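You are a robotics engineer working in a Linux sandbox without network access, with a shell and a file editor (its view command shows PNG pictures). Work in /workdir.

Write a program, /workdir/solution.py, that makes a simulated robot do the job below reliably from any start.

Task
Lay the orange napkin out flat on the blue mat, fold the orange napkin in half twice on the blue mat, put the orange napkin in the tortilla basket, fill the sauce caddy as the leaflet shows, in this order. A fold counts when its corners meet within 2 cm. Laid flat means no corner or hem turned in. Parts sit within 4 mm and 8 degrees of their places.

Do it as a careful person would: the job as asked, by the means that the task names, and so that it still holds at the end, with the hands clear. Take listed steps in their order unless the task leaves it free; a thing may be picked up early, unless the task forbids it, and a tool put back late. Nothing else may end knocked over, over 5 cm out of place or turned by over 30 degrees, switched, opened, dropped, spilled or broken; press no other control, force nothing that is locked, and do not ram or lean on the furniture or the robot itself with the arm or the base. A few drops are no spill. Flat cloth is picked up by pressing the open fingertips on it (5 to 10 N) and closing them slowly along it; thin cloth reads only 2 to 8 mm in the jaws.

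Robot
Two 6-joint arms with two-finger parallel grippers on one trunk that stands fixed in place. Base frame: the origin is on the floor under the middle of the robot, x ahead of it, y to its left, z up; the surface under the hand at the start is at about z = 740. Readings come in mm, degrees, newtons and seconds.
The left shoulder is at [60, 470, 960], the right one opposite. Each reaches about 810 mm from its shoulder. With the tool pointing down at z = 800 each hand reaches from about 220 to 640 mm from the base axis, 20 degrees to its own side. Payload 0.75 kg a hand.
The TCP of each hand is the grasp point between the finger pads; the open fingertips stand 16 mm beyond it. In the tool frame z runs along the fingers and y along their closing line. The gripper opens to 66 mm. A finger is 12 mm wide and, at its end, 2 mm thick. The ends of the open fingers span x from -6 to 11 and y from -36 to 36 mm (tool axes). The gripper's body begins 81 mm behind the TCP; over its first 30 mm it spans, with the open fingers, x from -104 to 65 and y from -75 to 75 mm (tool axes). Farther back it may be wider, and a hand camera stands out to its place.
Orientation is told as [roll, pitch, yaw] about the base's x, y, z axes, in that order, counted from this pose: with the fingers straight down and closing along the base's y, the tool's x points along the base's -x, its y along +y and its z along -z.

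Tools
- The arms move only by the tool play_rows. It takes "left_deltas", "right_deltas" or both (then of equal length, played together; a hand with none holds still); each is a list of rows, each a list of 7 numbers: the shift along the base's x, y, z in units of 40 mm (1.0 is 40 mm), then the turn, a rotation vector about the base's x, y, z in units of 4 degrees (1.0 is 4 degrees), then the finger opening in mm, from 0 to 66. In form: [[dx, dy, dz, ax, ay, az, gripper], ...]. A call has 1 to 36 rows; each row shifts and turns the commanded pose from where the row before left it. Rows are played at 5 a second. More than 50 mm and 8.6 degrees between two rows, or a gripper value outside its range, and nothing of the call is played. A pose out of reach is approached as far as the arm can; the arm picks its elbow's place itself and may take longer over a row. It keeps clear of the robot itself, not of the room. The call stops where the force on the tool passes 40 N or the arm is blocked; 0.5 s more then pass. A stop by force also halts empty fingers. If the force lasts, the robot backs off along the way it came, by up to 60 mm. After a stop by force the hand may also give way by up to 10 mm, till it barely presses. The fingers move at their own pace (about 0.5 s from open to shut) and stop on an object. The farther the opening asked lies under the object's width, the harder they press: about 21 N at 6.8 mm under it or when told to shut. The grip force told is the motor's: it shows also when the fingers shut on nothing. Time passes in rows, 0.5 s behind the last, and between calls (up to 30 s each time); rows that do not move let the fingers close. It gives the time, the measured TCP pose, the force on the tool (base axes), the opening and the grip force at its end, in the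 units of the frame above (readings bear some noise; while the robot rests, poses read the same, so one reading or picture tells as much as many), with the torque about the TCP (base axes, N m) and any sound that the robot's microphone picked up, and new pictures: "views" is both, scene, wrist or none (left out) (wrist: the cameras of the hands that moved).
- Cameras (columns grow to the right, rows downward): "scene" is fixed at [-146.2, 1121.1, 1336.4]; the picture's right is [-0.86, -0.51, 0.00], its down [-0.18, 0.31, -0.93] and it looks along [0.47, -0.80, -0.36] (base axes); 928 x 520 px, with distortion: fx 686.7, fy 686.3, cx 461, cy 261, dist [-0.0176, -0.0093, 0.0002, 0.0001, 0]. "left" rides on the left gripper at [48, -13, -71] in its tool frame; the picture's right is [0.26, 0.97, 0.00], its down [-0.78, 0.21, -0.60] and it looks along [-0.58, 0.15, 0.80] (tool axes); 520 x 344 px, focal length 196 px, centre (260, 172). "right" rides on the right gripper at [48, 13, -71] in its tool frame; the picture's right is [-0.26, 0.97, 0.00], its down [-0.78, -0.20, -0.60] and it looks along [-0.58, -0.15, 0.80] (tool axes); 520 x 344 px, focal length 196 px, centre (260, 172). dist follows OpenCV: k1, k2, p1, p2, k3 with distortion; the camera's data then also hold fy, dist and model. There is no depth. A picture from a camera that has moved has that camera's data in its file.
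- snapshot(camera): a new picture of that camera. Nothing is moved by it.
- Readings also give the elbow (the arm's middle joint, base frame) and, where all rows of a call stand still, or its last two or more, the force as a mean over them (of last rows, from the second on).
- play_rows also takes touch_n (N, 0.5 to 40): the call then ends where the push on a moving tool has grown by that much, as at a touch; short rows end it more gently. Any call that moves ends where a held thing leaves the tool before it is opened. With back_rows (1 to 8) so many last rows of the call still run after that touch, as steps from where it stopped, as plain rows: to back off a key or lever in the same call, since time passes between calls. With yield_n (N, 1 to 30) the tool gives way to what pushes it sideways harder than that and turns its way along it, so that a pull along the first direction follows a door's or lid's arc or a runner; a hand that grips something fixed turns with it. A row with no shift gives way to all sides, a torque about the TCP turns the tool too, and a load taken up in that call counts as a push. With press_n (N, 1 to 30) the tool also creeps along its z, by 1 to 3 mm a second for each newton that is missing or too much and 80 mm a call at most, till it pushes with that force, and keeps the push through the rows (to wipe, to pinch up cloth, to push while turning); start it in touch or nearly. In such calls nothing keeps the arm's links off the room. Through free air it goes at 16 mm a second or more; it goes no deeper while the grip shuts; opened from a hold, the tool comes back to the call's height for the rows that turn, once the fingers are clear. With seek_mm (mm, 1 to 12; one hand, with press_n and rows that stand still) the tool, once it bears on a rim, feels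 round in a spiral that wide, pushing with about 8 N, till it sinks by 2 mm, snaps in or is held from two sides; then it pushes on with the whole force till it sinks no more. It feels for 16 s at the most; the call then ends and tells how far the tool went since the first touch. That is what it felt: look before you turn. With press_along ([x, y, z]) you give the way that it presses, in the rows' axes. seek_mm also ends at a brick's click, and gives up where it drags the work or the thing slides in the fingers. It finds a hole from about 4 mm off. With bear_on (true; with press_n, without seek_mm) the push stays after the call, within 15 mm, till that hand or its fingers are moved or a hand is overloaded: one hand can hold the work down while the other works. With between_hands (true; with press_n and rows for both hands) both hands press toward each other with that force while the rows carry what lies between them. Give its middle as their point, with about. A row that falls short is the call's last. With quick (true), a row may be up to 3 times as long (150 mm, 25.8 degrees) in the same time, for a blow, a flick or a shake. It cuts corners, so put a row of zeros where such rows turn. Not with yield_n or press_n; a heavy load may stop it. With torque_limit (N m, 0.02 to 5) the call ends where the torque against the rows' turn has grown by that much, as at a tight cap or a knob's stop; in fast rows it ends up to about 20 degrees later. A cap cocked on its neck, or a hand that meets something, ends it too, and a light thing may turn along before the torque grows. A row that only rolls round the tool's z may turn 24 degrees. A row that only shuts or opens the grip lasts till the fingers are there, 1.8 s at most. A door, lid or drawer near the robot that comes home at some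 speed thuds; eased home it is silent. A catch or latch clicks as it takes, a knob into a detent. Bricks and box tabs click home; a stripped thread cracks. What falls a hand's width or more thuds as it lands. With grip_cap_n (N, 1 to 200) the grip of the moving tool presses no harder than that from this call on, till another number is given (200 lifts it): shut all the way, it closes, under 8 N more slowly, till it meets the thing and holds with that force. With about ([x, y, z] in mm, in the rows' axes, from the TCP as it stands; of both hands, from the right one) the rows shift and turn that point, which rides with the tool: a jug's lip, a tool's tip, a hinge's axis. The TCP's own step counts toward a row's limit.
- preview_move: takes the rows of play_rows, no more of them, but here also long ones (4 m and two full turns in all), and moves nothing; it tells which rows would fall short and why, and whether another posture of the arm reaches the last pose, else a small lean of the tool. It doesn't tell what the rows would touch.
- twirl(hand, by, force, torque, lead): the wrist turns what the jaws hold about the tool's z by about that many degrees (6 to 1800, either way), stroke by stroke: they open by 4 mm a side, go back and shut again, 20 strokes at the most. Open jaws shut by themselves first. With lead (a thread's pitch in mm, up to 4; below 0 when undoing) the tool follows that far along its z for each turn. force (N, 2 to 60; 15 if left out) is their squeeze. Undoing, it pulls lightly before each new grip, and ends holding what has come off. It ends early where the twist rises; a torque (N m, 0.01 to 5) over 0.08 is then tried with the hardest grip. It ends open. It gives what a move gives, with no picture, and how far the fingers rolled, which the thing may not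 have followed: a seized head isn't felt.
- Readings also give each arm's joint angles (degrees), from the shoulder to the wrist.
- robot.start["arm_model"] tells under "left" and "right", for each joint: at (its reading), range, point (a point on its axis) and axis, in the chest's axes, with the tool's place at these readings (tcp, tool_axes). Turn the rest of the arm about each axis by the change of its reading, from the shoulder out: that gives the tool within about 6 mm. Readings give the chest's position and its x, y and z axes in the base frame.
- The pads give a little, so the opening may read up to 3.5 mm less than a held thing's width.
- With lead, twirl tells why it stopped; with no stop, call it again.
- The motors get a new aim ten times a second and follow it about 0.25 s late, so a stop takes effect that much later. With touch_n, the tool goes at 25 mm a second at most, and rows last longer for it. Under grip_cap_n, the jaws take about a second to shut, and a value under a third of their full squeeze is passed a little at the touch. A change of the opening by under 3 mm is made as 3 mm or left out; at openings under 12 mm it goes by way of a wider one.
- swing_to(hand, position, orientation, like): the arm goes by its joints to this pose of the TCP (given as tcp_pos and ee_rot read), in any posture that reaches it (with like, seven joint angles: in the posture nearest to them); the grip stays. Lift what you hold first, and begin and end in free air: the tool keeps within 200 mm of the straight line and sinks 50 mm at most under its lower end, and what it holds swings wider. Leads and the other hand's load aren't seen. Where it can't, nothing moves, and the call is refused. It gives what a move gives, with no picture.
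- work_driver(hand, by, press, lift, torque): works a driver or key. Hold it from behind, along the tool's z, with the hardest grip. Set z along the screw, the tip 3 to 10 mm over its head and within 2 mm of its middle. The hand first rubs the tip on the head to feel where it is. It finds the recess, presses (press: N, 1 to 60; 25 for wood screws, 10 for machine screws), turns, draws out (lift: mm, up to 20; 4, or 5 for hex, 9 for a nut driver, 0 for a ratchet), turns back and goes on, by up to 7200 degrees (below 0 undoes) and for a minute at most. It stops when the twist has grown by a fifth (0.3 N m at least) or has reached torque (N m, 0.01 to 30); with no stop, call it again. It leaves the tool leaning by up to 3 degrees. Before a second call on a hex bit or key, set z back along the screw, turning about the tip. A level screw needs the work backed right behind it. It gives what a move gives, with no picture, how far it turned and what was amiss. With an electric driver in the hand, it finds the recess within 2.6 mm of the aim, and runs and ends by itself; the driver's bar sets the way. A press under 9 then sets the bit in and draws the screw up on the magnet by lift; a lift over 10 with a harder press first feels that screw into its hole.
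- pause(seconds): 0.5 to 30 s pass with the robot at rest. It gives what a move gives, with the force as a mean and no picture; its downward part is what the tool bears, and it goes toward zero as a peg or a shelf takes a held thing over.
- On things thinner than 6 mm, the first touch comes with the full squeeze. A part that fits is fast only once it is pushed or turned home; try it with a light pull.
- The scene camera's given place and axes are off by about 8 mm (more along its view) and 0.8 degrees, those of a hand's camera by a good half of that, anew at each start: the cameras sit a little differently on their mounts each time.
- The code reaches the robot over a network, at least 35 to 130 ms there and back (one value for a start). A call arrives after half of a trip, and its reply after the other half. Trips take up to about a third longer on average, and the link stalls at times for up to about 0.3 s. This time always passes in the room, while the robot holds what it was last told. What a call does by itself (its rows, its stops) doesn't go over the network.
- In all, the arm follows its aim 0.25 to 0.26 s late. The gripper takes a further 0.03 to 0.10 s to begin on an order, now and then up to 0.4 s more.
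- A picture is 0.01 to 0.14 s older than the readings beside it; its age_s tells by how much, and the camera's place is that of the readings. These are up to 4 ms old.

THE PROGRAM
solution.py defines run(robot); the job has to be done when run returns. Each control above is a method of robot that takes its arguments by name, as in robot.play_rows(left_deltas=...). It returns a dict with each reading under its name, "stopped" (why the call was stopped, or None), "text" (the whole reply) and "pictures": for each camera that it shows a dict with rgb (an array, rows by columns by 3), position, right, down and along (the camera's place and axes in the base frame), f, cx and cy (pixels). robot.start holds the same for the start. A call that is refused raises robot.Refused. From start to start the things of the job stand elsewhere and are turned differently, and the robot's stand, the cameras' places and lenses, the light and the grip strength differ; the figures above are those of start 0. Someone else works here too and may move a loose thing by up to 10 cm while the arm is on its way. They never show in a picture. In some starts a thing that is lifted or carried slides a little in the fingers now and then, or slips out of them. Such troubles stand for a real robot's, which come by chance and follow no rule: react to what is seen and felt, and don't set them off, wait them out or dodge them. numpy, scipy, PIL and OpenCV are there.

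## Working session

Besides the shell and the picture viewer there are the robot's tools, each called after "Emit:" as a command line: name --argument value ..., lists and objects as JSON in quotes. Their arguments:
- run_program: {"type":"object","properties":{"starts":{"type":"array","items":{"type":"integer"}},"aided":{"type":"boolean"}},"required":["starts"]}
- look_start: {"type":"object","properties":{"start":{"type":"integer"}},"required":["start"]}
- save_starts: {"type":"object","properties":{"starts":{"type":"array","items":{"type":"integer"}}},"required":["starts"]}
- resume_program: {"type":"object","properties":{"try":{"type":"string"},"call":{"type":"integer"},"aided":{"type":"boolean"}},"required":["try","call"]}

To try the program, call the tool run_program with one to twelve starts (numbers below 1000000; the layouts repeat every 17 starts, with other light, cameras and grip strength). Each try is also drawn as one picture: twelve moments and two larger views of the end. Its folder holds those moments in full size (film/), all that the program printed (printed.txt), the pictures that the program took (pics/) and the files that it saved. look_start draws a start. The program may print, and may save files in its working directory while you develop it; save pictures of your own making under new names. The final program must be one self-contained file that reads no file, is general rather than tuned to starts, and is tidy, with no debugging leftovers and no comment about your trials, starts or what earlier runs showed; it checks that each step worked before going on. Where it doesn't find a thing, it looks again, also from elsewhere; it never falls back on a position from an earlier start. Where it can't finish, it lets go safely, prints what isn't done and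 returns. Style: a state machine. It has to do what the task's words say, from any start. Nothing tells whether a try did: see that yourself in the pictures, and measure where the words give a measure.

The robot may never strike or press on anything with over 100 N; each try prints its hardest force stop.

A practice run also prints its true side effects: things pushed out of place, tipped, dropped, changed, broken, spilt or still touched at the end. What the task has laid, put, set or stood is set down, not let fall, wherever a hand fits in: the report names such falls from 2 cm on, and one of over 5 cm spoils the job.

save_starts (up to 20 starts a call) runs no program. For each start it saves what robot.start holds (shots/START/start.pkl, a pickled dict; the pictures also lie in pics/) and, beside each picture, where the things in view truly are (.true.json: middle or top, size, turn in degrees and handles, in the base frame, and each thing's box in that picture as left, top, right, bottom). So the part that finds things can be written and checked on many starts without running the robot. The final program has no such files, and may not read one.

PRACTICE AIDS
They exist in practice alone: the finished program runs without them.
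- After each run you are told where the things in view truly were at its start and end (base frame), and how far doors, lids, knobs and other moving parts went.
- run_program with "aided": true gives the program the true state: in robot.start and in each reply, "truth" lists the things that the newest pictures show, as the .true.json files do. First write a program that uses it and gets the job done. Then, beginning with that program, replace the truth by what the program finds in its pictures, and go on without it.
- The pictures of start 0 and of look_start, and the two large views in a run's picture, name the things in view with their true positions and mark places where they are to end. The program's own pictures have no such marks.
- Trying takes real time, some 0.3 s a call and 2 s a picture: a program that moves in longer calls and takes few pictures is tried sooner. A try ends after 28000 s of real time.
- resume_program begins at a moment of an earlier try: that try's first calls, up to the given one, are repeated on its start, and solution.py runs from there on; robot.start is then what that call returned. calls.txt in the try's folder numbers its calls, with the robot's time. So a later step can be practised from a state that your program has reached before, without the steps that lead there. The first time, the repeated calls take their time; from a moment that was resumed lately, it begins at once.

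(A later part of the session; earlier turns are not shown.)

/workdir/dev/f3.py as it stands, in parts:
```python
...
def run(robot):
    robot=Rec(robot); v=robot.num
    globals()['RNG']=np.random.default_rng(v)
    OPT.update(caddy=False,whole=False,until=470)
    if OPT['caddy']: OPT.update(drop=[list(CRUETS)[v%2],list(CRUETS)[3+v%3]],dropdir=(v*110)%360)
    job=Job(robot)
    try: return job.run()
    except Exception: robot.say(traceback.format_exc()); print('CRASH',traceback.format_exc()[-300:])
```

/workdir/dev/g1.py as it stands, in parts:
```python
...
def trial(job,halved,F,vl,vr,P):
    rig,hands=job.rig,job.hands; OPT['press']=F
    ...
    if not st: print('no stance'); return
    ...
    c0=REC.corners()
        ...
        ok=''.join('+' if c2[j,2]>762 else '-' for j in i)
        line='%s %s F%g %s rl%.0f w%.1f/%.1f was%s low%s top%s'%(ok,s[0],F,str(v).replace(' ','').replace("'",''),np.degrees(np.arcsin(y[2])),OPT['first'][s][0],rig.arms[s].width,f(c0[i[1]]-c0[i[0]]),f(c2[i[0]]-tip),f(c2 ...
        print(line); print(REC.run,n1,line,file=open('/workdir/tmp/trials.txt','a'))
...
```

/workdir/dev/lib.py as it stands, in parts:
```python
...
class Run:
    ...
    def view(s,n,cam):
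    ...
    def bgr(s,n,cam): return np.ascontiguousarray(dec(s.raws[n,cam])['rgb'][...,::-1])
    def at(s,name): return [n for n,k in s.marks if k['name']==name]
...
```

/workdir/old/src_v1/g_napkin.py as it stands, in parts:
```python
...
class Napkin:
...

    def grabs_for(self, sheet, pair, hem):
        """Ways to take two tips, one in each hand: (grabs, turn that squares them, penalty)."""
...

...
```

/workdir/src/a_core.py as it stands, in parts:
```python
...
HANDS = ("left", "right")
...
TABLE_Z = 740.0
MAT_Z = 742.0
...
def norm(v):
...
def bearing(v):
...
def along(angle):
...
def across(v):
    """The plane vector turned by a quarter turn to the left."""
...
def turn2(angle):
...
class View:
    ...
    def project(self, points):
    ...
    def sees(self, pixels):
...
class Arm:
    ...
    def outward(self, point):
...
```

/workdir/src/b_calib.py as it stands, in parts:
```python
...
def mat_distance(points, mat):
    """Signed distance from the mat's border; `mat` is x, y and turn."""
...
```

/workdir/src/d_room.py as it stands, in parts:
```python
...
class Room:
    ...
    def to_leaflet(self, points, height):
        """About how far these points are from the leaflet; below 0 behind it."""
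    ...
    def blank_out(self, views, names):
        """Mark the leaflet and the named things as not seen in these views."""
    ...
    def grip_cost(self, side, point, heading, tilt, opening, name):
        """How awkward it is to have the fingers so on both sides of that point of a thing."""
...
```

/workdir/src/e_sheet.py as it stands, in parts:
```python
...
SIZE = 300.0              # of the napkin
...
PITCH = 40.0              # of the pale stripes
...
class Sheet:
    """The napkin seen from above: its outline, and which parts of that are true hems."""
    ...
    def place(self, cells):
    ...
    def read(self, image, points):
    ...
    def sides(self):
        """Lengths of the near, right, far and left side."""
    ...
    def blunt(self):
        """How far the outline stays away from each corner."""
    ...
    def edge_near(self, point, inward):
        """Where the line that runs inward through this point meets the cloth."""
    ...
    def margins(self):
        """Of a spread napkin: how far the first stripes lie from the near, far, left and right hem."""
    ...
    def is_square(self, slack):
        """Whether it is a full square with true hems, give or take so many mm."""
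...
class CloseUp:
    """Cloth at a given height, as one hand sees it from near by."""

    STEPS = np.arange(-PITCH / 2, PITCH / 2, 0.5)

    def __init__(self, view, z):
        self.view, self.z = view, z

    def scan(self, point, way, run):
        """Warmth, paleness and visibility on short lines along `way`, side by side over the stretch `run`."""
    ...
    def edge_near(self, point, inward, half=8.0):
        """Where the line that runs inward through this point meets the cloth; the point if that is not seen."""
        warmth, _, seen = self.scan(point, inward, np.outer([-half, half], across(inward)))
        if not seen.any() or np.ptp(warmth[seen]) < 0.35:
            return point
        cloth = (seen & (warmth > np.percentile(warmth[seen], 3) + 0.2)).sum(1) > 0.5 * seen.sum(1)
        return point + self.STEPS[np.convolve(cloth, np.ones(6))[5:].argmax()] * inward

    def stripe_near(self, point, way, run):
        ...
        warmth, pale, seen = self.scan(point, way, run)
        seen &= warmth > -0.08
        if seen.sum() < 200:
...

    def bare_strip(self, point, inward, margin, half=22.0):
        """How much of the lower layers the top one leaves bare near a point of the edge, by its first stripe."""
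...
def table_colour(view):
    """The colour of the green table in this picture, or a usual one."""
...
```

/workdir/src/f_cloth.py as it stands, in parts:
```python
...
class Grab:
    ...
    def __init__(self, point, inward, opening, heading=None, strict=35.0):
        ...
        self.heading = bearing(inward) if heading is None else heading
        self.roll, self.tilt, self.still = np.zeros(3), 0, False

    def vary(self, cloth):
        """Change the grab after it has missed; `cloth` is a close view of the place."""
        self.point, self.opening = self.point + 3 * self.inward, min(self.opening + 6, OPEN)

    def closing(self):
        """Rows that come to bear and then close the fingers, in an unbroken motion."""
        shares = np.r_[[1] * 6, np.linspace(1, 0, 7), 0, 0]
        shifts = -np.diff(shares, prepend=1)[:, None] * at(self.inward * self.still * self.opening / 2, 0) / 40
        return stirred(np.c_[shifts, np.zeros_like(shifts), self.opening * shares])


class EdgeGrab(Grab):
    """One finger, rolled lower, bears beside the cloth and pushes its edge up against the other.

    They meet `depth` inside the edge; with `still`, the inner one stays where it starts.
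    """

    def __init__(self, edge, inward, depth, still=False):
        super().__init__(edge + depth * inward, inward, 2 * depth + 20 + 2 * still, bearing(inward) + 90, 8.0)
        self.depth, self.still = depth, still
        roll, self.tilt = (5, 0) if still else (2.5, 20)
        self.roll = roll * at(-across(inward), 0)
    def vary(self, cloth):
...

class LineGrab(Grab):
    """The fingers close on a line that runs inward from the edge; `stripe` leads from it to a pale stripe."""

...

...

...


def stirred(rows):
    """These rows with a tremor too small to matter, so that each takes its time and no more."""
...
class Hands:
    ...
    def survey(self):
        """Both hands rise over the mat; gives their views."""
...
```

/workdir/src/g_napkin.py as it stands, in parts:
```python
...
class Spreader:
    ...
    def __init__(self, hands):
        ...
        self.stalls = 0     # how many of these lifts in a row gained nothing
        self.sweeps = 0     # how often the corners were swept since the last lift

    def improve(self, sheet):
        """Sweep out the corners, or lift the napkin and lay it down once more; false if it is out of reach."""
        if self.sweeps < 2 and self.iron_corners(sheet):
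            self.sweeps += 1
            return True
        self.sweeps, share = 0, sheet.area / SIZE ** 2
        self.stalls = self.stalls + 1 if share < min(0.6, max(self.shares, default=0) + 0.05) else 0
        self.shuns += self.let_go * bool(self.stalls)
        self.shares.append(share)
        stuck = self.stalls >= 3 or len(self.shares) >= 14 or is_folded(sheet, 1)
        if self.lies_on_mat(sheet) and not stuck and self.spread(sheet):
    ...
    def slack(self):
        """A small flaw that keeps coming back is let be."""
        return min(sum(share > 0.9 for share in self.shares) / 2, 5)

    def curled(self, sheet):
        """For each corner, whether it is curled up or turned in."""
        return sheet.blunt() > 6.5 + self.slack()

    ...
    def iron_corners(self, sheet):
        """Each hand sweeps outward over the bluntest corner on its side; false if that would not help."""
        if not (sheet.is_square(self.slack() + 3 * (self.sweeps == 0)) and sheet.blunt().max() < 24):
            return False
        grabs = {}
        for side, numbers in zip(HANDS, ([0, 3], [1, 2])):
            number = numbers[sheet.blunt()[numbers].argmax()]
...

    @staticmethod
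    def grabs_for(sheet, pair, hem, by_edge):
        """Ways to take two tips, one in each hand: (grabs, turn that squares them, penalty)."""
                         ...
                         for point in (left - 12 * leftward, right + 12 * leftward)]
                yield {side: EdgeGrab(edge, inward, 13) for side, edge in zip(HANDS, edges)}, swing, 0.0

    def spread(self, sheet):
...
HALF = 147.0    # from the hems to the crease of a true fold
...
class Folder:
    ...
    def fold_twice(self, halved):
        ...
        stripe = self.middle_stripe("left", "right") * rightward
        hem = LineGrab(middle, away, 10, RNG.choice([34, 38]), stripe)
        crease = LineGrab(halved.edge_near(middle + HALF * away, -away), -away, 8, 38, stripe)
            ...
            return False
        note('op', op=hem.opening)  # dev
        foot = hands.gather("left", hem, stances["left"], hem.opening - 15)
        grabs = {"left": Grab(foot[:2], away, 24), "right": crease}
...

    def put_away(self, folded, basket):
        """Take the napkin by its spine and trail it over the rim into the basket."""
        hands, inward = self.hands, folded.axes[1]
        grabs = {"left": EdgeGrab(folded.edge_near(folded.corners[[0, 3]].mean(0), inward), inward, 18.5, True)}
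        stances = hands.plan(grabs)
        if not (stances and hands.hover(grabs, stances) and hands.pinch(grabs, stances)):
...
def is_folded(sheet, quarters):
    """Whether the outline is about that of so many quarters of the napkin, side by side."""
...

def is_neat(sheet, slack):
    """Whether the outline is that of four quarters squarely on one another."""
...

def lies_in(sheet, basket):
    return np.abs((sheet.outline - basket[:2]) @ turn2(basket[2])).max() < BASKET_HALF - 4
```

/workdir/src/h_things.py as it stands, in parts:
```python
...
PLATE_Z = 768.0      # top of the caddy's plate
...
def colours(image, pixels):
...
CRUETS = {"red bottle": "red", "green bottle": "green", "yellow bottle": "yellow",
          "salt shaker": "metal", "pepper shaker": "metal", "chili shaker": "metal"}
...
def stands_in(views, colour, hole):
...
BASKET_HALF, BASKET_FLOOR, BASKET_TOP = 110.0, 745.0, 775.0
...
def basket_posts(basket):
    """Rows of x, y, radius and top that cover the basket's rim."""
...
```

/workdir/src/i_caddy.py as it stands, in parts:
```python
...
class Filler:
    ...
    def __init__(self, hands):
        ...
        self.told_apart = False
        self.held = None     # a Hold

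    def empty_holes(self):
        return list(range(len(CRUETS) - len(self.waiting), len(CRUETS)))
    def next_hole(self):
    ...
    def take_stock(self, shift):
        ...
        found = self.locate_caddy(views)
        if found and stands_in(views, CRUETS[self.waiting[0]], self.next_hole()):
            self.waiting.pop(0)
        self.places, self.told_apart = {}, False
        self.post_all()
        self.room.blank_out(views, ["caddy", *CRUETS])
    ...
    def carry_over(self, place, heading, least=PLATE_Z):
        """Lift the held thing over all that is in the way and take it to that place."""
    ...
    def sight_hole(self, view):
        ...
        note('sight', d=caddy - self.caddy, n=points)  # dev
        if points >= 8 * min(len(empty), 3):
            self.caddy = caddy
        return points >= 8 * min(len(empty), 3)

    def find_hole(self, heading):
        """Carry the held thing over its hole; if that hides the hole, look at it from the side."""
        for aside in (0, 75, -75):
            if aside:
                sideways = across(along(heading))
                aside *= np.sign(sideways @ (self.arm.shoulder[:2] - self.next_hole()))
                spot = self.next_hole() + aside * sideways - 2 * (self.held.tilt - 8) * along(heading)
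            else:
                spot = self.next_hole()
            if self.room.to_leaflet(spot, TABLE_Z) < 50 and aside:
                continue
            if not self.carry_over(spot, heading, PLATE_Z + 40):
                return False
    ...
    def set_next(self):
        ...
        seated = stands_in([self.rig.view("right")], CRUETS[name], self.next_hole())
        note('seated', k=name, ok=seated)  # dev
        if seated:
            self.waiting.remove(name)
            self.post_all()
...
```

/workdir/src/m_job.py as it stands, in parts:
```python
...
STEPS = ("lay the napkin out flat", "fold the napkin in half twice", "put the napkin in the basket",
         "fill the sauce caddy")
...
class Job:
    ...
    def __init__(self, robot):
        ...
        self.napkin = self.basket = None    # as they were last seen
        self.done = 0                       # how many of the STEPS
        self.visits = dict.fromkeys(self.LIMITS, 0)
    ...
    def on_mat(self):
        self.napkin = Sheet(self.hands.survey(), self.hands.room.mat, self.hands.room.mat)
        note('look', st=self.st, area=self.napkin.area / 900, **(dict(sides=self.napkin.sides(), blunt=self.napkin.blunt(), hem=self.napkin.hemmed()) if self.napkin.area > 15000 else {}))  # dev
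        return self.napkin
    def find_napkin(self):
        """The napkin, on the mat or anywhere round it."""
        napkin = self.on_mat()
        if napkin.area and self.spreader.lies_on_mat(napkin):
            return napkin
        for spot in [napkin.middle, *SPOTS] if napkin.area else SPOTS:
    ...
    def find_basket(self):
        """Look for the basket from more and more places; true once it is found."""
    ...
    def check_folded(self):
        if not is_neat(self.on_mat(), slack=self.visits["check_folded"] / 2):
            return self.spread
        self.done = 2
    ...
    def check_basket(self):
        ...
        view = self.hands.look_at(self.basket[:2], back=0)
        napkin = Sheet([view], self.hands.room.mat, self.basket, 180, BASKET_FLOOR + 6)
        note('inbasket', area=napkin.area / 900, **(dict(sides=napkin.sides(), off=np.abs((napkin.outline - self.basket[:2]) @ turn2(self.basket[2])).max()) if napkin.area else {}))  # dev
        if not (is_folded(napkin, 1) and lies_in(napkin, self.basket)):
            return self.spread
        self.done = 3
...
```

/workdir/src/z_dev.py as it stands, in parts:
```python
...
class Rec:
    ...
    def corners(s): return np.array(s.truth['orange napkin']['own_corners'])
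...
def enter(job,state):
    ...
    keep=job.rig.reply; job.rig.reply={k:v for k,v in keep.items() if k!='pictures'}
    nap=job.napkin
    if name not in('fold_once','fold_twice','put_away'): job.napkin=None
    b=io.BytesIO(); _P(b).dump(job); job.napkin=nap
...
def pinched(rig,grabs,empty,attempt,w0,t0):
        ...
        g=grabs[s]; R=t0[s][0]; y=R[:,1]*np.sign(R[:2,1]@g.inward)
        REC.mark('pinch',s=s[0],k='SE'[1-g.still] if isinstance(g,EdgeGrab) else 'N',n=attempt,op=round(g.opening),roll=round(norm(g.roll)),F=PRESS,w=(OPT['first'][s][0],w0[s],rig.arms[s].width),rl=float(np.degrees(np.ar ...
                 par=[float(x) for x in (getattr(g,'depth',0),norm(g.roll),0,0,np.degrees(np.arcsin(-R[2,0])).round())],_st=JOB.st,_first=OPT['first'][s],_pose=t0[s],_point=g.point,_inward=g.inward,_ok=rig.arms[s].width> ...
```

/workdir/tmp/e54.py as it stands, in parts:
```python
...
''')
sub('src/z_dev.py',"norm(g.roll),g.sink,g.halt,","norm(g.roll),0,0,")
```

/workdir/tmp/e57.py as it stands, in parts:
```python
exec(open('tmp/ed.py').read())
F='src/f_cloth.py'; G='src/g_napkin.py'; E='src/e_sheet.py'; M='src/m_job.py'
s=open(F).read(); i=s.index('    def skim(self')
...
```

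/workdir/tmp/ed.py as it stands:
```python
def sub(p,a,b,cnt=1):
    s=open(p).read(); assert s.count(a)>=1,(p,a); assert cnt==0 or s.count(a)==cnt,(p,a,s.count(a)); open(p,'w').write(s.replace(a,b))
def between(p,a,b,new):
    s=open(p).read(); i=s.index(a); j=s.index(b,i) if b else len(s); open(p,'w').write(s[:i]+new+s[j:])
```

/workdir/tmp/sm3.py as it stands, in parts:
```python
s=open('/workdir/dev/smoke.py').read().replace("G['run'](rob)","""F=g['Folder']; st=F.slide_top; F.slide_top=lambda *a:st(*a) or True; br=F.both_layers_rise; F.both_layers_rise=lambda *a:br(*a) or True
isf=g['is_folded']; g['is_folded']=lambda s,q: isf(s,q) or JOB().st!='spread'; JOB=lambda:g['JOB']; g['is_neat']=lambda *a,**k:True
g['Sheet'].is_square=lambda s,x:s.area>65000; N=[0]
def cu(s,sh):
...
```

View /workdir/tmp/a.png

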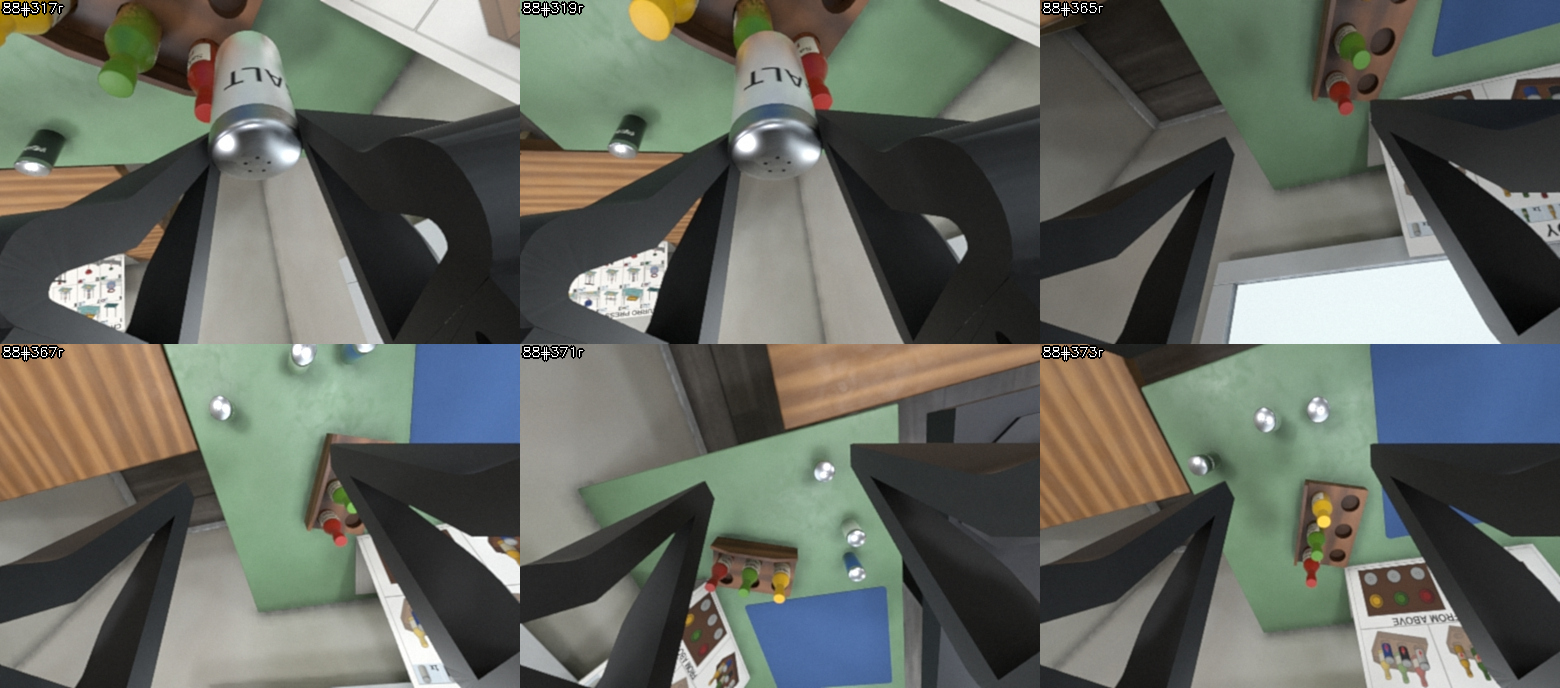

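```bash
cd /workdir; mkdir -p old57; cp src/*.py old57/; cat > tmp/e58.py <<'E'
exec(open('tmp/ed.py').read())
g='src/g_napkin.py'; f='src/f_cloth.py'; m='src/m_job.py'; c='src/i_caddy.py'
sub(g,"        self.sweeps = 0     # how often the corners were swept since the last lift\n","        self.ironed = np.inf    # how blunt the corners were before they were swept, since the last lift\n")
sub(g,"""        if self.sweeps < 2 and self.iron_corners(sheet):
            self.sweeps += 1
            return True
        self.sweeps, share = 0, sheet.area / SIZE ** 2
""","""        if self.iron_corners(sheet):
            return True
        self.ironed, share = np.inf, sheet.area / SIZE ** 2
""")
sub(g,"stuck = self.stalls >= 3 or len(self.shares) >= 14 or is_folded(sheet, 1)","stuck = self.stalls >= 3 or len(self.shares) >= 18 or len(self.shuns) >= 7 or is_folded(sheet, 1)")
sub(g,"        return min(sum(share > 0.9 for share in self.shares) / 2, 5)","        return min(sum(share > 0.9 for share in self.shares) / 2, 5)")
sub(g,"return sheet.blunt() > 6.5 + self.slack()","return sheet.blunt() > 7 + 1.5 * self.slack()")
sub(g,"""        if not (sheet.is_square(self.slack() + 3 * (self.sweeps == 0)) and sheet.blunt().max() < 24):
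            return False
        grabs = {}
""","""        if not (sheet.is_square(self.slack() + 3) and sheet.blunt().max() < 24
                and sheet.blunt().sum() < self.ironed - 3.5):
            return False
        self.ironed, grabs = sheet.blunt().sum(), {}
""")
sub(g,"""    @staticmethod
    def grabs_for(sheet,""","""    def grabs_for(self, sheet,""")
sub(g,"""                yield {side: EdgeGrab(edge, inward, 13) for side, edge in zip(HANDS, edges)}, swing, 0.0
""","""                # A finger that came down beside the mat would catch on its edge.
                if mat_distance(edges - 12 * inward, self.room.mat).max() < -6:
                    yield {side: EdgeGrab(edge, inward, 13) for side, edge in zip(HANDS, edges)}, swing, 0.0
""")
sub(g,"RNG.choice([34, 38])","37")
sub(g,"        note('op', op=hem.opening)  # dev\n","")
sub(g,"""        grabs = {"left": EdgeGrab(folded.edge_near(folded.corners[[0, 3]].mean(0), inward), inward, 18.5, True)}
""","""        spine = folded.edge_near(folded.corners[[0, 3]].mean(0), inward)
        grabs = {"left": StackGrab(spine, inward, 18.5, self.rig.arms["left"])}
""")
sub(g,"""    def put_away(self, folded, basket):""",'''    def is_neat(self, folded, top, slack):
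        """Whether four quarters lie squarely on one another, by their outline and the stripes on `top`."""
        if not (is_folded(folded, 1) and np.abs(folded.sides() - HALF - 2).max() < 7 + slack):
            return False
        (away, rightward), corner = folded.axes, folded.corners[1]
        strips = [top.bare_strip(corner - 45 * rightward, away, self.margins["near"]),
                  top.bare_strip(corner + 45 * away, -rightward, self.margins["right"])]
        note('neat', strips=np.array(strips))  # dev
        return norm(np.array(strips)) < 13.5 + slack

    def put_away(self, folded, basket):''')
between(g,"def is_neat(sheet, slack):","def lies_in","")
# grabs
sub(f,"self.roll, self.tilt, self.still = np.zeros(3), 0, False","self.roll, self.tilt = np.zeros(3), 0")
between(f,"        shares = np.r_[[1] * 6,","    def vary(self, cloth):\n        p0",'''        shares = np.r_[[1] * 6, np.linspace(1, 0, 7), 0, 0]
        return stirred(np.c_[np.zeros((len(shares), 6)), self.opening * shares])


class EdgeGrab(Grab):
    """One finger, rolled lower, bears beside the cloth and pushes its edge up against the other.

    The hand stands `depth` inside the edge.
    """

    def __init__(self, edge, inward, depth, roll=2.5, tilt=20):
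        super().__init__(edge + depth * inward, inward, 2 * depth + 20, bearing(inward) + 90, 8.0)
        self.depth, self.tilt, self.roll = depth, tilt, roll * at(-across(inward), 0)

''')
sub(f,"class LineGrab(Grab):",'''class StackGrab(EdgeGrab):
    """For several layers: the inner finger stays where it starts, so that it does not drag the top one."""

    def __init__(self, edge, inward, depth, arm):
        super().__init__(edge, inward, depth, roll=5, tilt=0)
        self.opening += 2
        # The friction of the outer finger holds the soft arm back, mostly round its shoulder.
        round_shoulder = across(along(arm.outward(edge)))
        self.lead = 16 * np.sign(round_shoulder @ inward) * round_shoulder - 3 * along(arm.outward(edge))

    def closing(self):
        rows = np.vstack([super().closing()[:2], super().closing()])
        rows[6:8, :2] += self.lead / 2 / 40
        rows[8:14, :2] += self.inward * self.opening / 12 / 40
        return rows


class LineGrab(Grab):''')
sub('src/z_dev.py',"'SE'[1-g.still]","'SE'[1-isinstance(g,StackGrab)]")
# job
sub(m,"""        self.napkin = Sheet(self.hands.survey(), self.hands.room.mat, self.hands.room.mat)
""","""        self.views = self.hands.survey()
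        self.napkin = Sheet(self.views, self.hands.room.mat, self.hands.room.mat)
""")
sub(m,"""        self.done = 0                       # how many""","""        self.views = []                     # in which the napkin was last seen on the mat
        self.done = 0                       # how many""")
sub(m,"""        if not is_neat(self.on_mat(), slack=self.visits["check_folded"] / 2):
""","""        napkin = self.on_mat()
        if not self.folder.is_neat(napkin, CloseUp(self.views[-1], MAT_Z + 8), self.visits["check_folded"] / 2):
""")
sub(m,"""        napkin = Sheet([view], self.hands.room.mat, self.basket, 180, BASKET_FLOOR + 6)
""","""        basket = find_basket([view])
        self.basket = self.basket if basket is None else basket
        self.hands.room.posts["basket"] = basket_posts(self.basket)
        note('basket', at=basket)  # dev
        napkin = Sheet([view], self.hands.room.mat, self.basket, 180, BASKET_FLOOR + 6)
""")
sub(m,"""        if not (is_folded(napkin, 1) and lies_in(napkin, self.basket)):
""","""        slack = 3 + self.visits["check_basket"]
        if not (self.folder.is_neat(napkin, CloseUp(view, BASKET_FLOOR + 8), slack) and lies_in(napkin, self.basket)):
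""")
sub('src/z_dev.py',"    nap=job.napkin\n","    nap=job.napkin; job.views=[]\n")
# caddy
sub(c,"        self.held = None     # a Hold\n","        self.held = None     # a Hold\n        self.unsure = False  # whether the next thing was let go in its hole, but not seen standing there\n")
sub(c,"""        if found and stands_in(views, CRUETS[self.waiting[0]], self.next_hole()):
            self.waiting.pop(0)
        self.places, self.told_apart = {}, False
""","""        self.room.blank_out(views, [])
        if found and self.unsure and stands_in(views, CRUETS[self.waiting[0]], self.next_hole()):
            self.waiting.pop(0)
        self.places, self.told_apart, self.unsure = {}, False, self.unsure and not found
""")
sub(c,"""        note('seated', k=name, ok=seated)  # dev
""","""        note('seated', k=name, ok=seated)  # dev
        self.unsure = not seated
""")
between(c,"        if points >= 8 * min(len(empty), 3):\n            self.caddy = caddy","            if not self.carry_over(spot, heading, PLATE_Z + 40):",'''        if points >= 8 * min(len(empty), 3):
            self.caddy = caddy
            return True
        return points >= 14 and norm(caddy - self.caddy) < 3.5

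    def find_hole(self, heading):
        """Carry the held thing over its hole; if that hides the hole, look at it from the side."""
        sideways, tilt = across(along(heading)), self.held.tilt
        sideways *= np.sign(sideways @ (self.arm.shoulder[:2] - self.next_hole()))
        for aside, back in ((0, 0), (75, 3 * tilt - 20), (-75, 3 * tilt - 20), (40, 3 * tilt + 30)):
            spot = self.next_hole() + aside * sideways - back * along(heading)
            if aside and (self.room.to_leaflet(spot, TABLE_Z) < 50 or np.isinf(
                    self.room.grip_cost("right", at(spot, 925), heading, tilt, 44, self.held.name))):
                continue
''')
E
python3 tmp/e58.py; sed -n '/def sight_hole/,/def sink/p' src/i_caddy.py; sed -n '/def is_folded/,$p' src/g_napkin.py; sed -n '1,75p' src/f_cloth.py | sed -n '18,62p'
cat > dev/t75.py <<'E'
exec(open('/workdir/dev/lib.py').read())
note=lambda *a,**k:None
for d in sorted(glob.glob('/workdir/runs/054_start*')+glob.glob('/workdir/runs/057_start*')):
    if 'inbasket' not in open(d+'/dev.txt').read(): continue
    r=Run(d.split('/')[-1])
    for n,k in r.marks:
        if k['name']=='basket': bk=k['at']
        if k['name']=='inbasket':
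            v=[r.view(*x) for x in r.raws if n==x[0] and x[1] in HANDS]; T=[t for t in r.replies[n]['truth'] if 'basket' in t['name'] and 'top' in t]
            b=find_basket(v); sh=Sheet(v,r.mat,bk,180,751)
            print(d[-8:],bk,b,T and (T[0]['top'],T[0].get('turn')),[np.abs((sh.outline-x[:2])@turn2(x[2])).max().round() for x in (bk,b) if x is not None])
E
python3 dev/t75.py
```

```text
    def sight_hole(self, view):
        """Correct the caddy's place by this picture; false if its holes are not seen there."""
        empty = self.empty_holes()
        caddy, points = fit_caddy([view], self.caddy, empty)
        note('sight', d=caddy - self.caddy, n=points)  # dev
        if points >= 8 * min(len(empty), 3):
            self.caddy = caddy
            return True
        return points >= 14 and norm(caddy - self.caddy) < 3.5

    def find_hole(self, heading):
        """Carry the held thing over its hole; if that hides the hole, look at it from the side."""
        sideways, tilt = across(along(heading)), self.held.tilt
        sideways *= np.sign(sideways @ (self.arm.shoulder[:2] - self.next_hole()))
        for aside, back in ((0, 0), (75, 3 * tilt - 20), (-75, 3 * tilt - 20), (40, 3 * tilt + 30)):
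            spot = self.next_hole() + aside * sideways - back * along(heading)
            if aside and (self.room.to_leaflet(spot, TABLE_Z) < 50 or np.isinf(
                    self.room.grip_cost("right", at(spot, 925), heading, tilt, 44, self.held.name))):
                continue
            if not self.carry_over(spot, heading, PLATE_Z + 40):
                return False
            view = self.rig.view("right")
            self.held.mind_slide(view)
            if self.sight_hole(view):
                return not aside or self.carry_over(self.next_hole(), heading)
        return False

    def sink(self, depth):
def is_folded(sheet, quarters):
    """Whether the outline is about that of so many quarters of the napkin, side by side."""
    sides = np.tile([quarters * HALF, HALF], 2)
    return 0.85 < sheet.area / (quarters * HALF ** 2) < 1.3 and np.abs(sheet.sides() - sides - 3).max() < 24


def lies_in(sheet, basket):
    return np.abs((sheet.outline - basket[:2]) @ turn2(basket[2])).max() < BASKET_HALF - 4
    def vary(self, cloth):
        """Change the grab after it has missed; `cloth` is a close view of the place."""
        self.point, self.opening = self.point + 3 * self.inward, min(self.opening + 6, OPEN)

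    def closing(self):
        """Rows that come to bear and then close the fingers, in an unbroken motion."""
        shares = np.r_[[1] * 6, np.linspace(1, 0, 7), 0, 0]
        return stirred(np.c_[np.zeros((len(shares), 6)), self.opening * shares])


class EdgeGrab(Grab):
    """One finger, rolled lower, bears beside the cloth and pushes its edge up against the other.

    The hand stands `depth` inside the edge.
    """

    def __init__(self, edge, inward, depth, roll=2.5, tilt=20):
        super().__init__(edge + depth * inward, inward, 2 * depth + 20, bearing(inward) + 90, 8.0)
        self.depth, self.tilt, self.roll = depth, tilt, roll * at(-across(inward), 0)

    def vary(self, cloth):
        p0 = self.point  # dev
        self.point = cloth.edge_near(self.point - self.depth * self.inward, self.inward, 5) + self.depth * self.inward
        note('revary', deep=(self.point - p0) @ self.inward)  # dev


class StackGrab(EdgeGrab):
    """For several layers: the inner finger stays where it starts, so that it does not drag the top one."""

    def __init__(self, edge, inward, depth, arm):
        super().__init__(edge, inward, depth, roll=5, tilt=0)
        self.opening += 2
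        # The friction of the outer finger holds the soft arm back, mostly round its shoulder.
        round_shoulder = across(along(arm.outward(edge)))
        self.lead = 16 * np.sign(round_shoulder @ inward) * round_shoulder - 3 * along(arm.outward(edge))

    def closing(self):
        rows = np.vstack([super().closing()[:2], super().closing()])
        rows[6:8, :2] += self.lead / 2 / 40
        rows[8:14, :2] += self.inward * self.opening / 12 / 40
        return rows


class LineGrab(Grab):
    """The fingers close on a line that runs inward from the edge; `stripe` leads from it to a pale stripe."""
_start81 [370. 314.   3.] [374. 314.   3.] ([373.0, 314.0, 745.0], None) [np.float64(95.0), np.float64(94.0)]
_start82 [402. 310.   3.] [406. 310.   3.] ([397.0, 309.0, 745.0], None) [np.float64(83.0), np.float64(87.0)]
_start83 [342. 358.   0.] [342. 358.   0.] ([338.0, 355.0, 745.0], None) [np.float64(92.0), np.float64(92.0)]
_start84 [370. 366.   9.] [370. 366.   9.] ([372.0, 365.0, 745.0], None) [np.float64(91.0), np.float64(91.0)]
_start86 [378. 338. -15.] [378. 338. -15.] ([371.0, 336.0, 745.0], None) [np.float64(93.0), np.float64(93.0)]
_start88 [382. 374.   9.] [382. 374.   9.] ([381.0, 372.0, 745.0], None) [np.float64(100.0), np.float64(100.0)]
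start101 [370. 366.   9.] [370. 366.   9.] ([372.0, 365.0, 745.0], None) [np.float64(86.0), np.float64(86.0)]
start102 [366. 326.  -9.] [370. 326.  -9.] ([364.0, 324.0, 745.0], None) [np.float64(102.0), np.float64(99.0)]
_start93 [366. 310.   0.] [366. 310.   0.] ([368.0, 312.0, 745.0], None) [np.float64(100.0), np.float64(100.0)]
_start96 [374. 366.   9.] [374. 366.   9.] ([374.0, 365.0, 745.0], None) [np.float64(90.0), np.float64(90.0)]
_start99 [406. 310.   3.] [406. 310.   3.] ([397.0, 309.0, 745.0], None) [np.float64(95.0), np.float64(95.0)]
```

```bash
cd /workdir; python3 dev/ev.py 054 91 | cut -c1-900 | tail -8; grep -n 'aim\|landed\|state to\|look st' runs/054_start91/dev.txt | sed -n '/fold_once/,$p' | head -14 | cut -c1-260; grep -B3 'state to=fold_once' runs/054_start91/dev.txt | grep look | cut -c1-300
```

```text
--- 91 [33:0] ONE lN+ [48:29] hem0/38 NN T222 [64:64] hem296/8 EE T269 [81:97 bl4,6,5,6] 
  fold_once#81 Ll-2,-23 Lr0,-1 Ll-4,2 Lr-2,3 Ll-3,2 Lr-1,0 lN- rN+ Ll-6,-0 Ll0,-0 lN- Ll6,1 Ll2,1 lN- [137:94 bl3,10,4,5] hem298/-3 lE- rE+ rv2.0 lE+ T271 [158:94 bl5,4,9,12] hem296/6 EE T269 [175:98 bl5,6,5,5] 
  fold_once#175 Ll-4,-21 Lr1,-0 Ll-7,0 Lr-1,0 Ll-0,1 Lr-0,0 lN- rN+ Ll-5,1 Ll-6,-2 Ll-1,0 lN- Ll3,-1 Ll4,2 Ll-2,1 lN- [242:94 bl4,9,4,4] hem300/-7 EE T272 [257:99 bl4,3,10,4] SKr[3.0,4.6,1.9,5.0] [266:99 bl4,3,11,4] SKr[1.5,4.6,3.1,1.0] [275:100 bl4,3,7,4] 
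  fold_once#275 Ll-2,-2 Lr1,-0 NN [292:50 h7,8] strips[2,2,23,3] [299:50] hem294/0 NN T250 [312:88 bl4,6,10,8] hem300/-0 lE- rE+ rv2.0 lE+ T271 [335:96 bl3,3,8,5] 
  fold_once#335 Ll-3,-3 Lr0,0 Ll-0,1 Lr1,-1 lN- rN+ Ll-2,-1 lN- Ll5,-1 Ll11,3 Ll-8,2 lN- [391:92 bl2,5,9,6] hem296/-1 EE T270 [406:97 bl5,5,5,5] 
  fold_once#406 Ll0,0 Lr-2,-0 NN [424:48 h3,3] strips[-1,0,18,4] [431:47] hem300/0 NN T256 [446:89 bl9,4,4,8] hem302/9 EE T271 [463:91 bl5,6,4,7] hem296/0 EE T269
110:== state to=fold_once n=81 t=146.0 
113:== aim s=-91 off=-1.5 deep=-20.0 z=744.0 
115:== aim s=89 off=-4.0 deep=-1.0 z=744.0 
119:== aim s=-91 off=0.5 deep=-20.0 z=746.1 
120:== landed s=l miss=[-2.0,-22.7] 
122:== aim s=89 off=0.5 deep=-0.5 z=745.6 
123:== landed s=r miss=[0.1,-0.9] 
129:== aim s=-91 off=-5.5 deep=0.0 z=741.9 
130:== landed s=l miss=[-4.2,1.9] 
132:== aim s=89 off=-0.5 deep=-0.0 z=745.4 
133:== landed s=r miss=[-1.8,2.6] 
138:== aim s=-91 off=-6.5 deep=0.0 z=741.7 
139:== landed s=l miss=[-3.3,2.1] 
141:== aim s=89 off=0.5 deep=0.0 z=745.6 
== look st=spread area=96.6 sides=[295.2,291.3,291.0,297.4] blunt=[4.2,6.4,5.0,5.7] hem=[1.0,1.0,1.0,1.0,1.0,1.0,1.0,1.0] C[[335,119,743],[623,105,751],[618,-171,743],[328,-175,743]] P[276,288,290,294,405,407] D407 o0.95
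== look st=spread area=98.1 sides=[299.3,289.7,292.9,302.9] blunt=[4.7,5.8,4.9,5.0] hem=[1.0,1.0,1.0,1.0,1.0,1.0,1.0,1.0] C[[316,111,748],[609,112,747],[615,-170,743],[326,-184,743]] P[282,289,293,295,410,410] D410 o0.97
== look st=spread area=99.5 sides=[300.0,300.3,296.4,301.2] blunt=[4.0,3.1,7.0,4.0] hem=[1.0,1.0,1.0,1.0,1.0,1.0,1.0,1.0] C[[608,101,748],[314,90,743],[327,-204,750],[611,-187,755]] P[285,288,294,294,406,415] D415 o0.98
== look st=spread area=95.6 sides=[297.0,291.8,287.5,289.9] blunt=[3.0,3.0,7.5,4.8] hem=[1.0,1.0,1.0,1.0,1.0,1.0,1.0,1.0] C[[622,91,763],[345,119,743],[330,-178,747],[606,-175,754]] P[266,276,278,297,393,397] D397 o0.93
== look st=spread area=97.1 sides=[301.4,296.8,285.6,295.9] blunt=[4.9,5.4,5.0,5.3] hem=[1.0,1.0,1.0,1.0,0.9,1.0,1.0,1.0] C[[328,102,748],[610,102,755],[626,-175,758],[342,-192,743]] P[277,282,285,294,398,407] D407 o0.95
```

```bash
cd /workdir; sed -n '110,123p' runs/054_start91/dev.txt | cut -c1-150; python3 - <<'E'
exec(open('/workdir/dev/lib.py').read())
r=Run('054_start91'); ns=[n for (n,c) in r.raws if c=='left' and 78<=n<=200]; print(ns[:30])
I=[r.bgr(n,'left') for n in (80,83,87,91)]+[r.bgr(83,'right') if (83,'right') in r.raws else r.bgr(84,'right'), r.bgr(81,'right')] if (87,'left') in r.raws and (91,'left') in r.raws else [r.bgr(n,'left') for n in ns[:6]]
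cv2.imwrite('tmp/a.png',np.vstack([np.hstack(I[:3]),np.hstack(I[3:])]))
E
```

```text
== state to=fold_once n=81 t=146.0 
82 play_ w3 t 149.6   l [476 101 774] [  2   2 -92] F[ 2 -1  1] w42.5 r [ 465 -164  773] [ 0  1 92] F[0 0 1] w42.9 C [[335,119,743],[623,105,751],[618
83 snaps w1 t None {'camera': 'left'}  C [[335,119,743],[623,105,751],[618,-171,743],[328,-175,743]] 0.95 
== aim s=-91 off=-1.5 deep=-20.0 z=744.0 
84 snaps w1 t None {'camera': 'right'}  C [[335,119,743],[623,105,751],[618,-171,743],[328,-175,743]] 0.95 
== aim s=89 off=-4.0 deep=-1.0 z=744.0 
85 play_ w3 t 151.1   l [475 118 761] [  2   2 -93] F[ 6 -6 -3] w42.5 r [ 470 -163  761] [ 0  1 92] F[-4 -2  1] w42.9 C [[335,119,743],[623,105,751],[
86 play_ w6 t 152.9 {'press_n': 5.0, 'press_along': [0, 0, -1]}  l [479 114 760] [  3   1 -93] F[ 0 -1  2] w42.5 r [ 470 -162  760] [ 0  1 92] F[-8 -6
87 snaps w1 t None {'camera': 'left'}  C [[335,119,743],[623,105,751],[618,-171,743],[328,-175,743]] 0.95 
== aim s=-91 off=0.5 deep=-20.0 z=746.1 
== landed s=l miss=[-2.0,-22.7] 
88 snaps w1 t None {'camera': 'right'}  C [[335,119,743],[623,105,751],[618,-171,743],[328,-175,743]] 0.95 
== aim s=89 off=0.5 deep=-0.5 z=745.6 
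== landed s=r miss=[0.1,-0.9] 
[80, 83, 87, 92, 97, 103, 107, 111, 115, 117, 120, 124, 128, 130, 136, 141, 145, 148, 157, 164, 174, 177, 182, 188, 194, 197]
```

View /workdir/tmp/a.png

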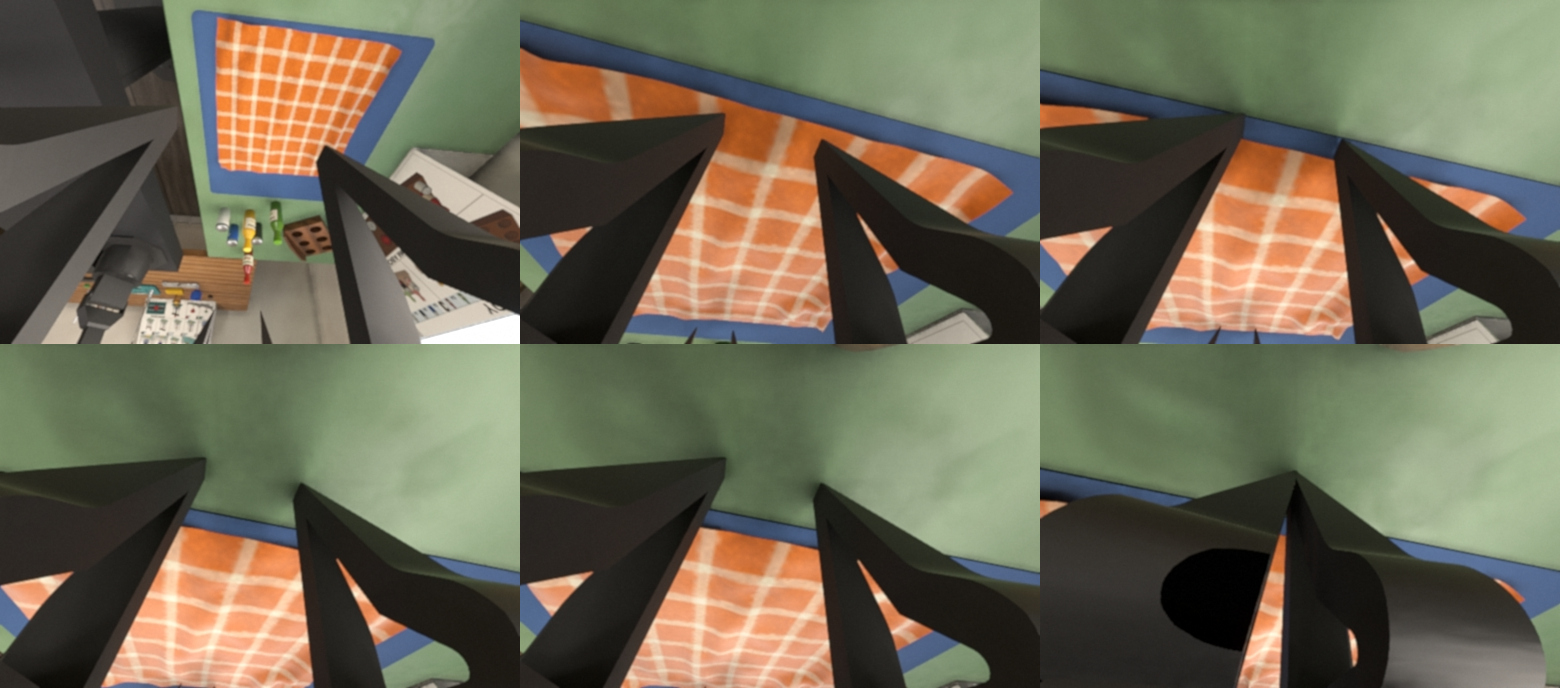

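```bash
cd /workdir; python3 - <<'E'
exec(open('/workdir/dev/lib.py').read())
T=[];S=[]
for d in sorted(glob.glob('/workdir/runs/054_start*')+glob.glob('/workdir/runs/057_start*')):
    r=Run(d.split('/')[-1]); n=r.at('look')[-1]
    for m,c in [(n-1,'left'),(n,'right')]:
        if (m,c) not in r.raws: continue
        v=r.view(m,c); t=table_colour(v); T.append(t[1]/t[0]); im=v.rgb.astype(float)+3
        sh=Sheet([v],r.mat,r.mat)
        if sh.area:
            P=sh.place(np.argwhere(cv2.erode(sh.mask,np.ones((7,7))))[:,::-1]); px=v.project(np.c_[P,np.full(len(P),744)]); ok=v.sees(px); col=colours(im.astype(np.float32),px[ok]); S.append(np.percentile(col[:,1]/col[:,0],98))
print(np.sort(np.round(T,2)).tolist()); print(np.sort(np.round(S,2)).tolist())
E
```

```text
[1.11, 1.12, 1.14, 1.15, 1.15, 1.15, 1.15, 1.15, 1.16, 1.16, 1.16, 1.16, 1.16, 1.16, 1.17, 1.17, 1.17, 1.18, 1.18, 1.18, 1.18, 1.18, 1.18, 1.19, 1.19, 1.19, 1.2, 1.2, 1.2, 1.2, 1.2, 1.2, 1.21, 1.21, 1.22, 1.22, 1.23, 1.24, 1.24, 1.24, 1.25, 1.25, 1.25, 1.25, 1.26, 1.27, 1.28, 1.28]
[0.8299999833106995, 0.8399999737739563, 0.8600000143051147, 0.8600000143051147, 0.8600000143051147, 0.8700000047683716, 0.8700000047683716, 0.8700000047683716, 0.8700000047683716, 0.8799999952316284, 0.8899999856948853, 0.8899999856948853, 0.8899999856948853, 0.8899999856948853, 0.8899999856948853, 0.8999999761581421, 0.8999999761581421, 0.9100000262260437, 0.9100000262260437, 0.9100000262260437, 0.9100000262260437, 0.9100000262260437, 0.9200000166893005, 0.9200000166893005, 0.9200000166893005, 0.9200000166893005, 0.9200000166893005, 0.9200000166893005, 0.9399999976158142, 0.9399999976158142, 0.9399999976158142, 0.9399999976158142, 0.9399999976158142, 0.949999988079071, 0.949999988079071, 0.949999988079071, 0.949999988079071, 0.949999988079071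, 0.9599999785423279, 0.9599999785423279, 0.9599999785423279, 0.9700000286102295, 0.9700000286102295, 0.9700000286102295, 0.9800000190734863, 0.9900000095367432, 1.0, 1.0]
```

```bash
cd /workdir; cat > tmp/e59.py <<'E'
exec(open('tmp/ed.py').read())
e='src/e_sheet.py'
sub(e,"warmth, _, seen = self.scan(point, inward,","warmth, pale, seen = self.scan(point, inward,")
sub(e,"""        cloth = (seen & (warmth > np.percentile(warmth[seen], 3) + 0.2)).sum(1) > 0.5 * seen.sum(1)
        return point + self.STEPS[np.convolve(cloth, np.ones(6))[5:].argmax()] * inward
""","""        cloth = seen & (warmth > np.percentile(warmth[seen], 3) + 0.2) & (pale < self.GREENISH)
        cloth = cloth.sum(1) > 0.5 * seen.sum(1)
        return point + self.STEPS[np.convolve(cloth, np.ones(6))[5:].argmax()] * inward if cloth.any() else point
""")
sub(e,"seen &= warmth > -0.08","seen &= (warmth > -0.08) & (pale < self.GREENISH)")
sub(e,"    STEPS = np.arange(-PITCH / 2, PITCH / 2, 0.5)\n","    STEPS = np.arange(-PITCH / 2, PITCH / 2, 0.5)\n    GREENISH = 1.05    # with more green than this to its red, a pixel shows the table or the mat\n")
E
python3 tmp/e59.py; cat > dev/t76.py <<'E'
exec(open('/workdir/dev/lib.py').read())
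import collections; D=[]
for d in ['054_start91','057_start93','057_start96','057_start102']:
    r=Run(d); o=[]
    for n,k in r.marks:
        if k['name']=='aim':
            cam=[c for (m,c) in r.raws if m==n][0]; cu=CloseUp(r.view(n,cam),k['z']); p=k['_p']-k['_inset']*k['_in']; p0=p-k['deep']*k['_in']
            o.append('%.1f/%.1f'%(k['deep'],(cu.edge_near(p0,k['_in'])-p0)@k['_in']))
    print(d,*o[:12])
E
python3 dev/t76.py
sed -i 's/OPT.update(caddy=False,whole=False,until=470)/OPT.update(caddy=False,whole=True,until=900)/; s/name not in(.check_basket.,.check_folded.,.check_halved.)/name not in("check_basket","check_folded","check_halved","check_caddy","put_away")/' dev/f3.py; dev/build.sh dev/f3.py; sed -i "s/g\['is_neat'\]=lambda \*a,\*\*k:True/isn=F.is_neat; F.is_neat=lambda s,*a:(isn(s,*a) or True) and JOB().st!='check_basket'/" tmp/sm3.py; python3 tmp/sm3.py 2>&1 | tail -5; grep -c . tmp/x_start0/dev.txt; grep '^== \(state\|neat\|pinch\)' tmp/x_start0/dev.txt | cut -c1-60 | tr '\n' ';'; python3 dev/smoke2.py 11 13 2>&1 | tail -4
```

```text
054_start91 -20.0/1.0 -1.0/-1.0 -20.0/0.0 -0.5/-0.5 0.0/0.0 -0.0/0.0 0.0/0.0 0.0/0.0 0.0/0.0 0.0/0.0 -0.0/0.0 -0.0/0.0
057_start93 1.0/1.0 -3.0/-3.0 0.0/0.0 0.0/0.0 0.5/0.5 5.5/5.5 1.0/1.0 -1.5/-1.5 0.5/0.5
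057_start96 1.0/1.0 1.5/1.5 -0.5/-0.5 0.0/-0.5 7.0/7.0 -1.0/-1.0 -2.0/-2.0 3.0/3.0 -0.5/-0.5
057_start102 3.0/3.0 2.5/2.5 0.5/0.5 0.0/0.0 10.0/10.0 -0.5/0.0 -5.0/-5.0 1.5/1.5 0.5/0.5
2785 solution.py
    axes = turn2(wrap(cv2.minAreaRect(np.float32(self.outline))[2], 90))
                                                 ^^^^^^^^^^^^
AttributeError: 'Sheet' object has no attribute 'outline'

smoke ok 127.80000000000004
162
== state to=calibrate n=0 t=0 ;== state to=look_around n=0 t=0 ;== state to=spread n=12 t=16.4 ;== state to=spread n=22 t=30.0 ;== state to=fold_once n=25 t=33.1 ;== pinch s=l k=N n=0 op=43 roll=0 F=7.0 w=(1.5,1.5,1.5) rl=-;== pinch s=r k=N n=0 op=43 roll=0 F=7.0 w=(1.5,1.5,1.5) rl=-;== state to=check_halved n=38 t=53.0 ;== state to=fold_twice n=41 t=55.5 ;== pinch s=r k=N n=0 op=38 roll=0 F=7.0 w=(1.5,1.5,1.5) rl=0;== state to=check_folded n=73 t=101.3 ;== state to=put_away n=76 t=106.2 ;== pinch s=l k=S n=0 op=59 roll=5 F=7.0 w=(1.5,1.5,1.5) rl=5;== state to=check_basket n=86 t=125.7 ;== fallen k=redbottle place=[436.0,-135.0,310.0] cost=1.3 turned=0 tilt=-30 
== spot best=[0.6,330.0,-520.0,45.5] 
== fallen k=redbottle place=[330.0,-560.0,290.0] cost=0.4 turned=0 tilt=-30 
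== spot best=[0.4,330.0,-550.0,31.5] 
```

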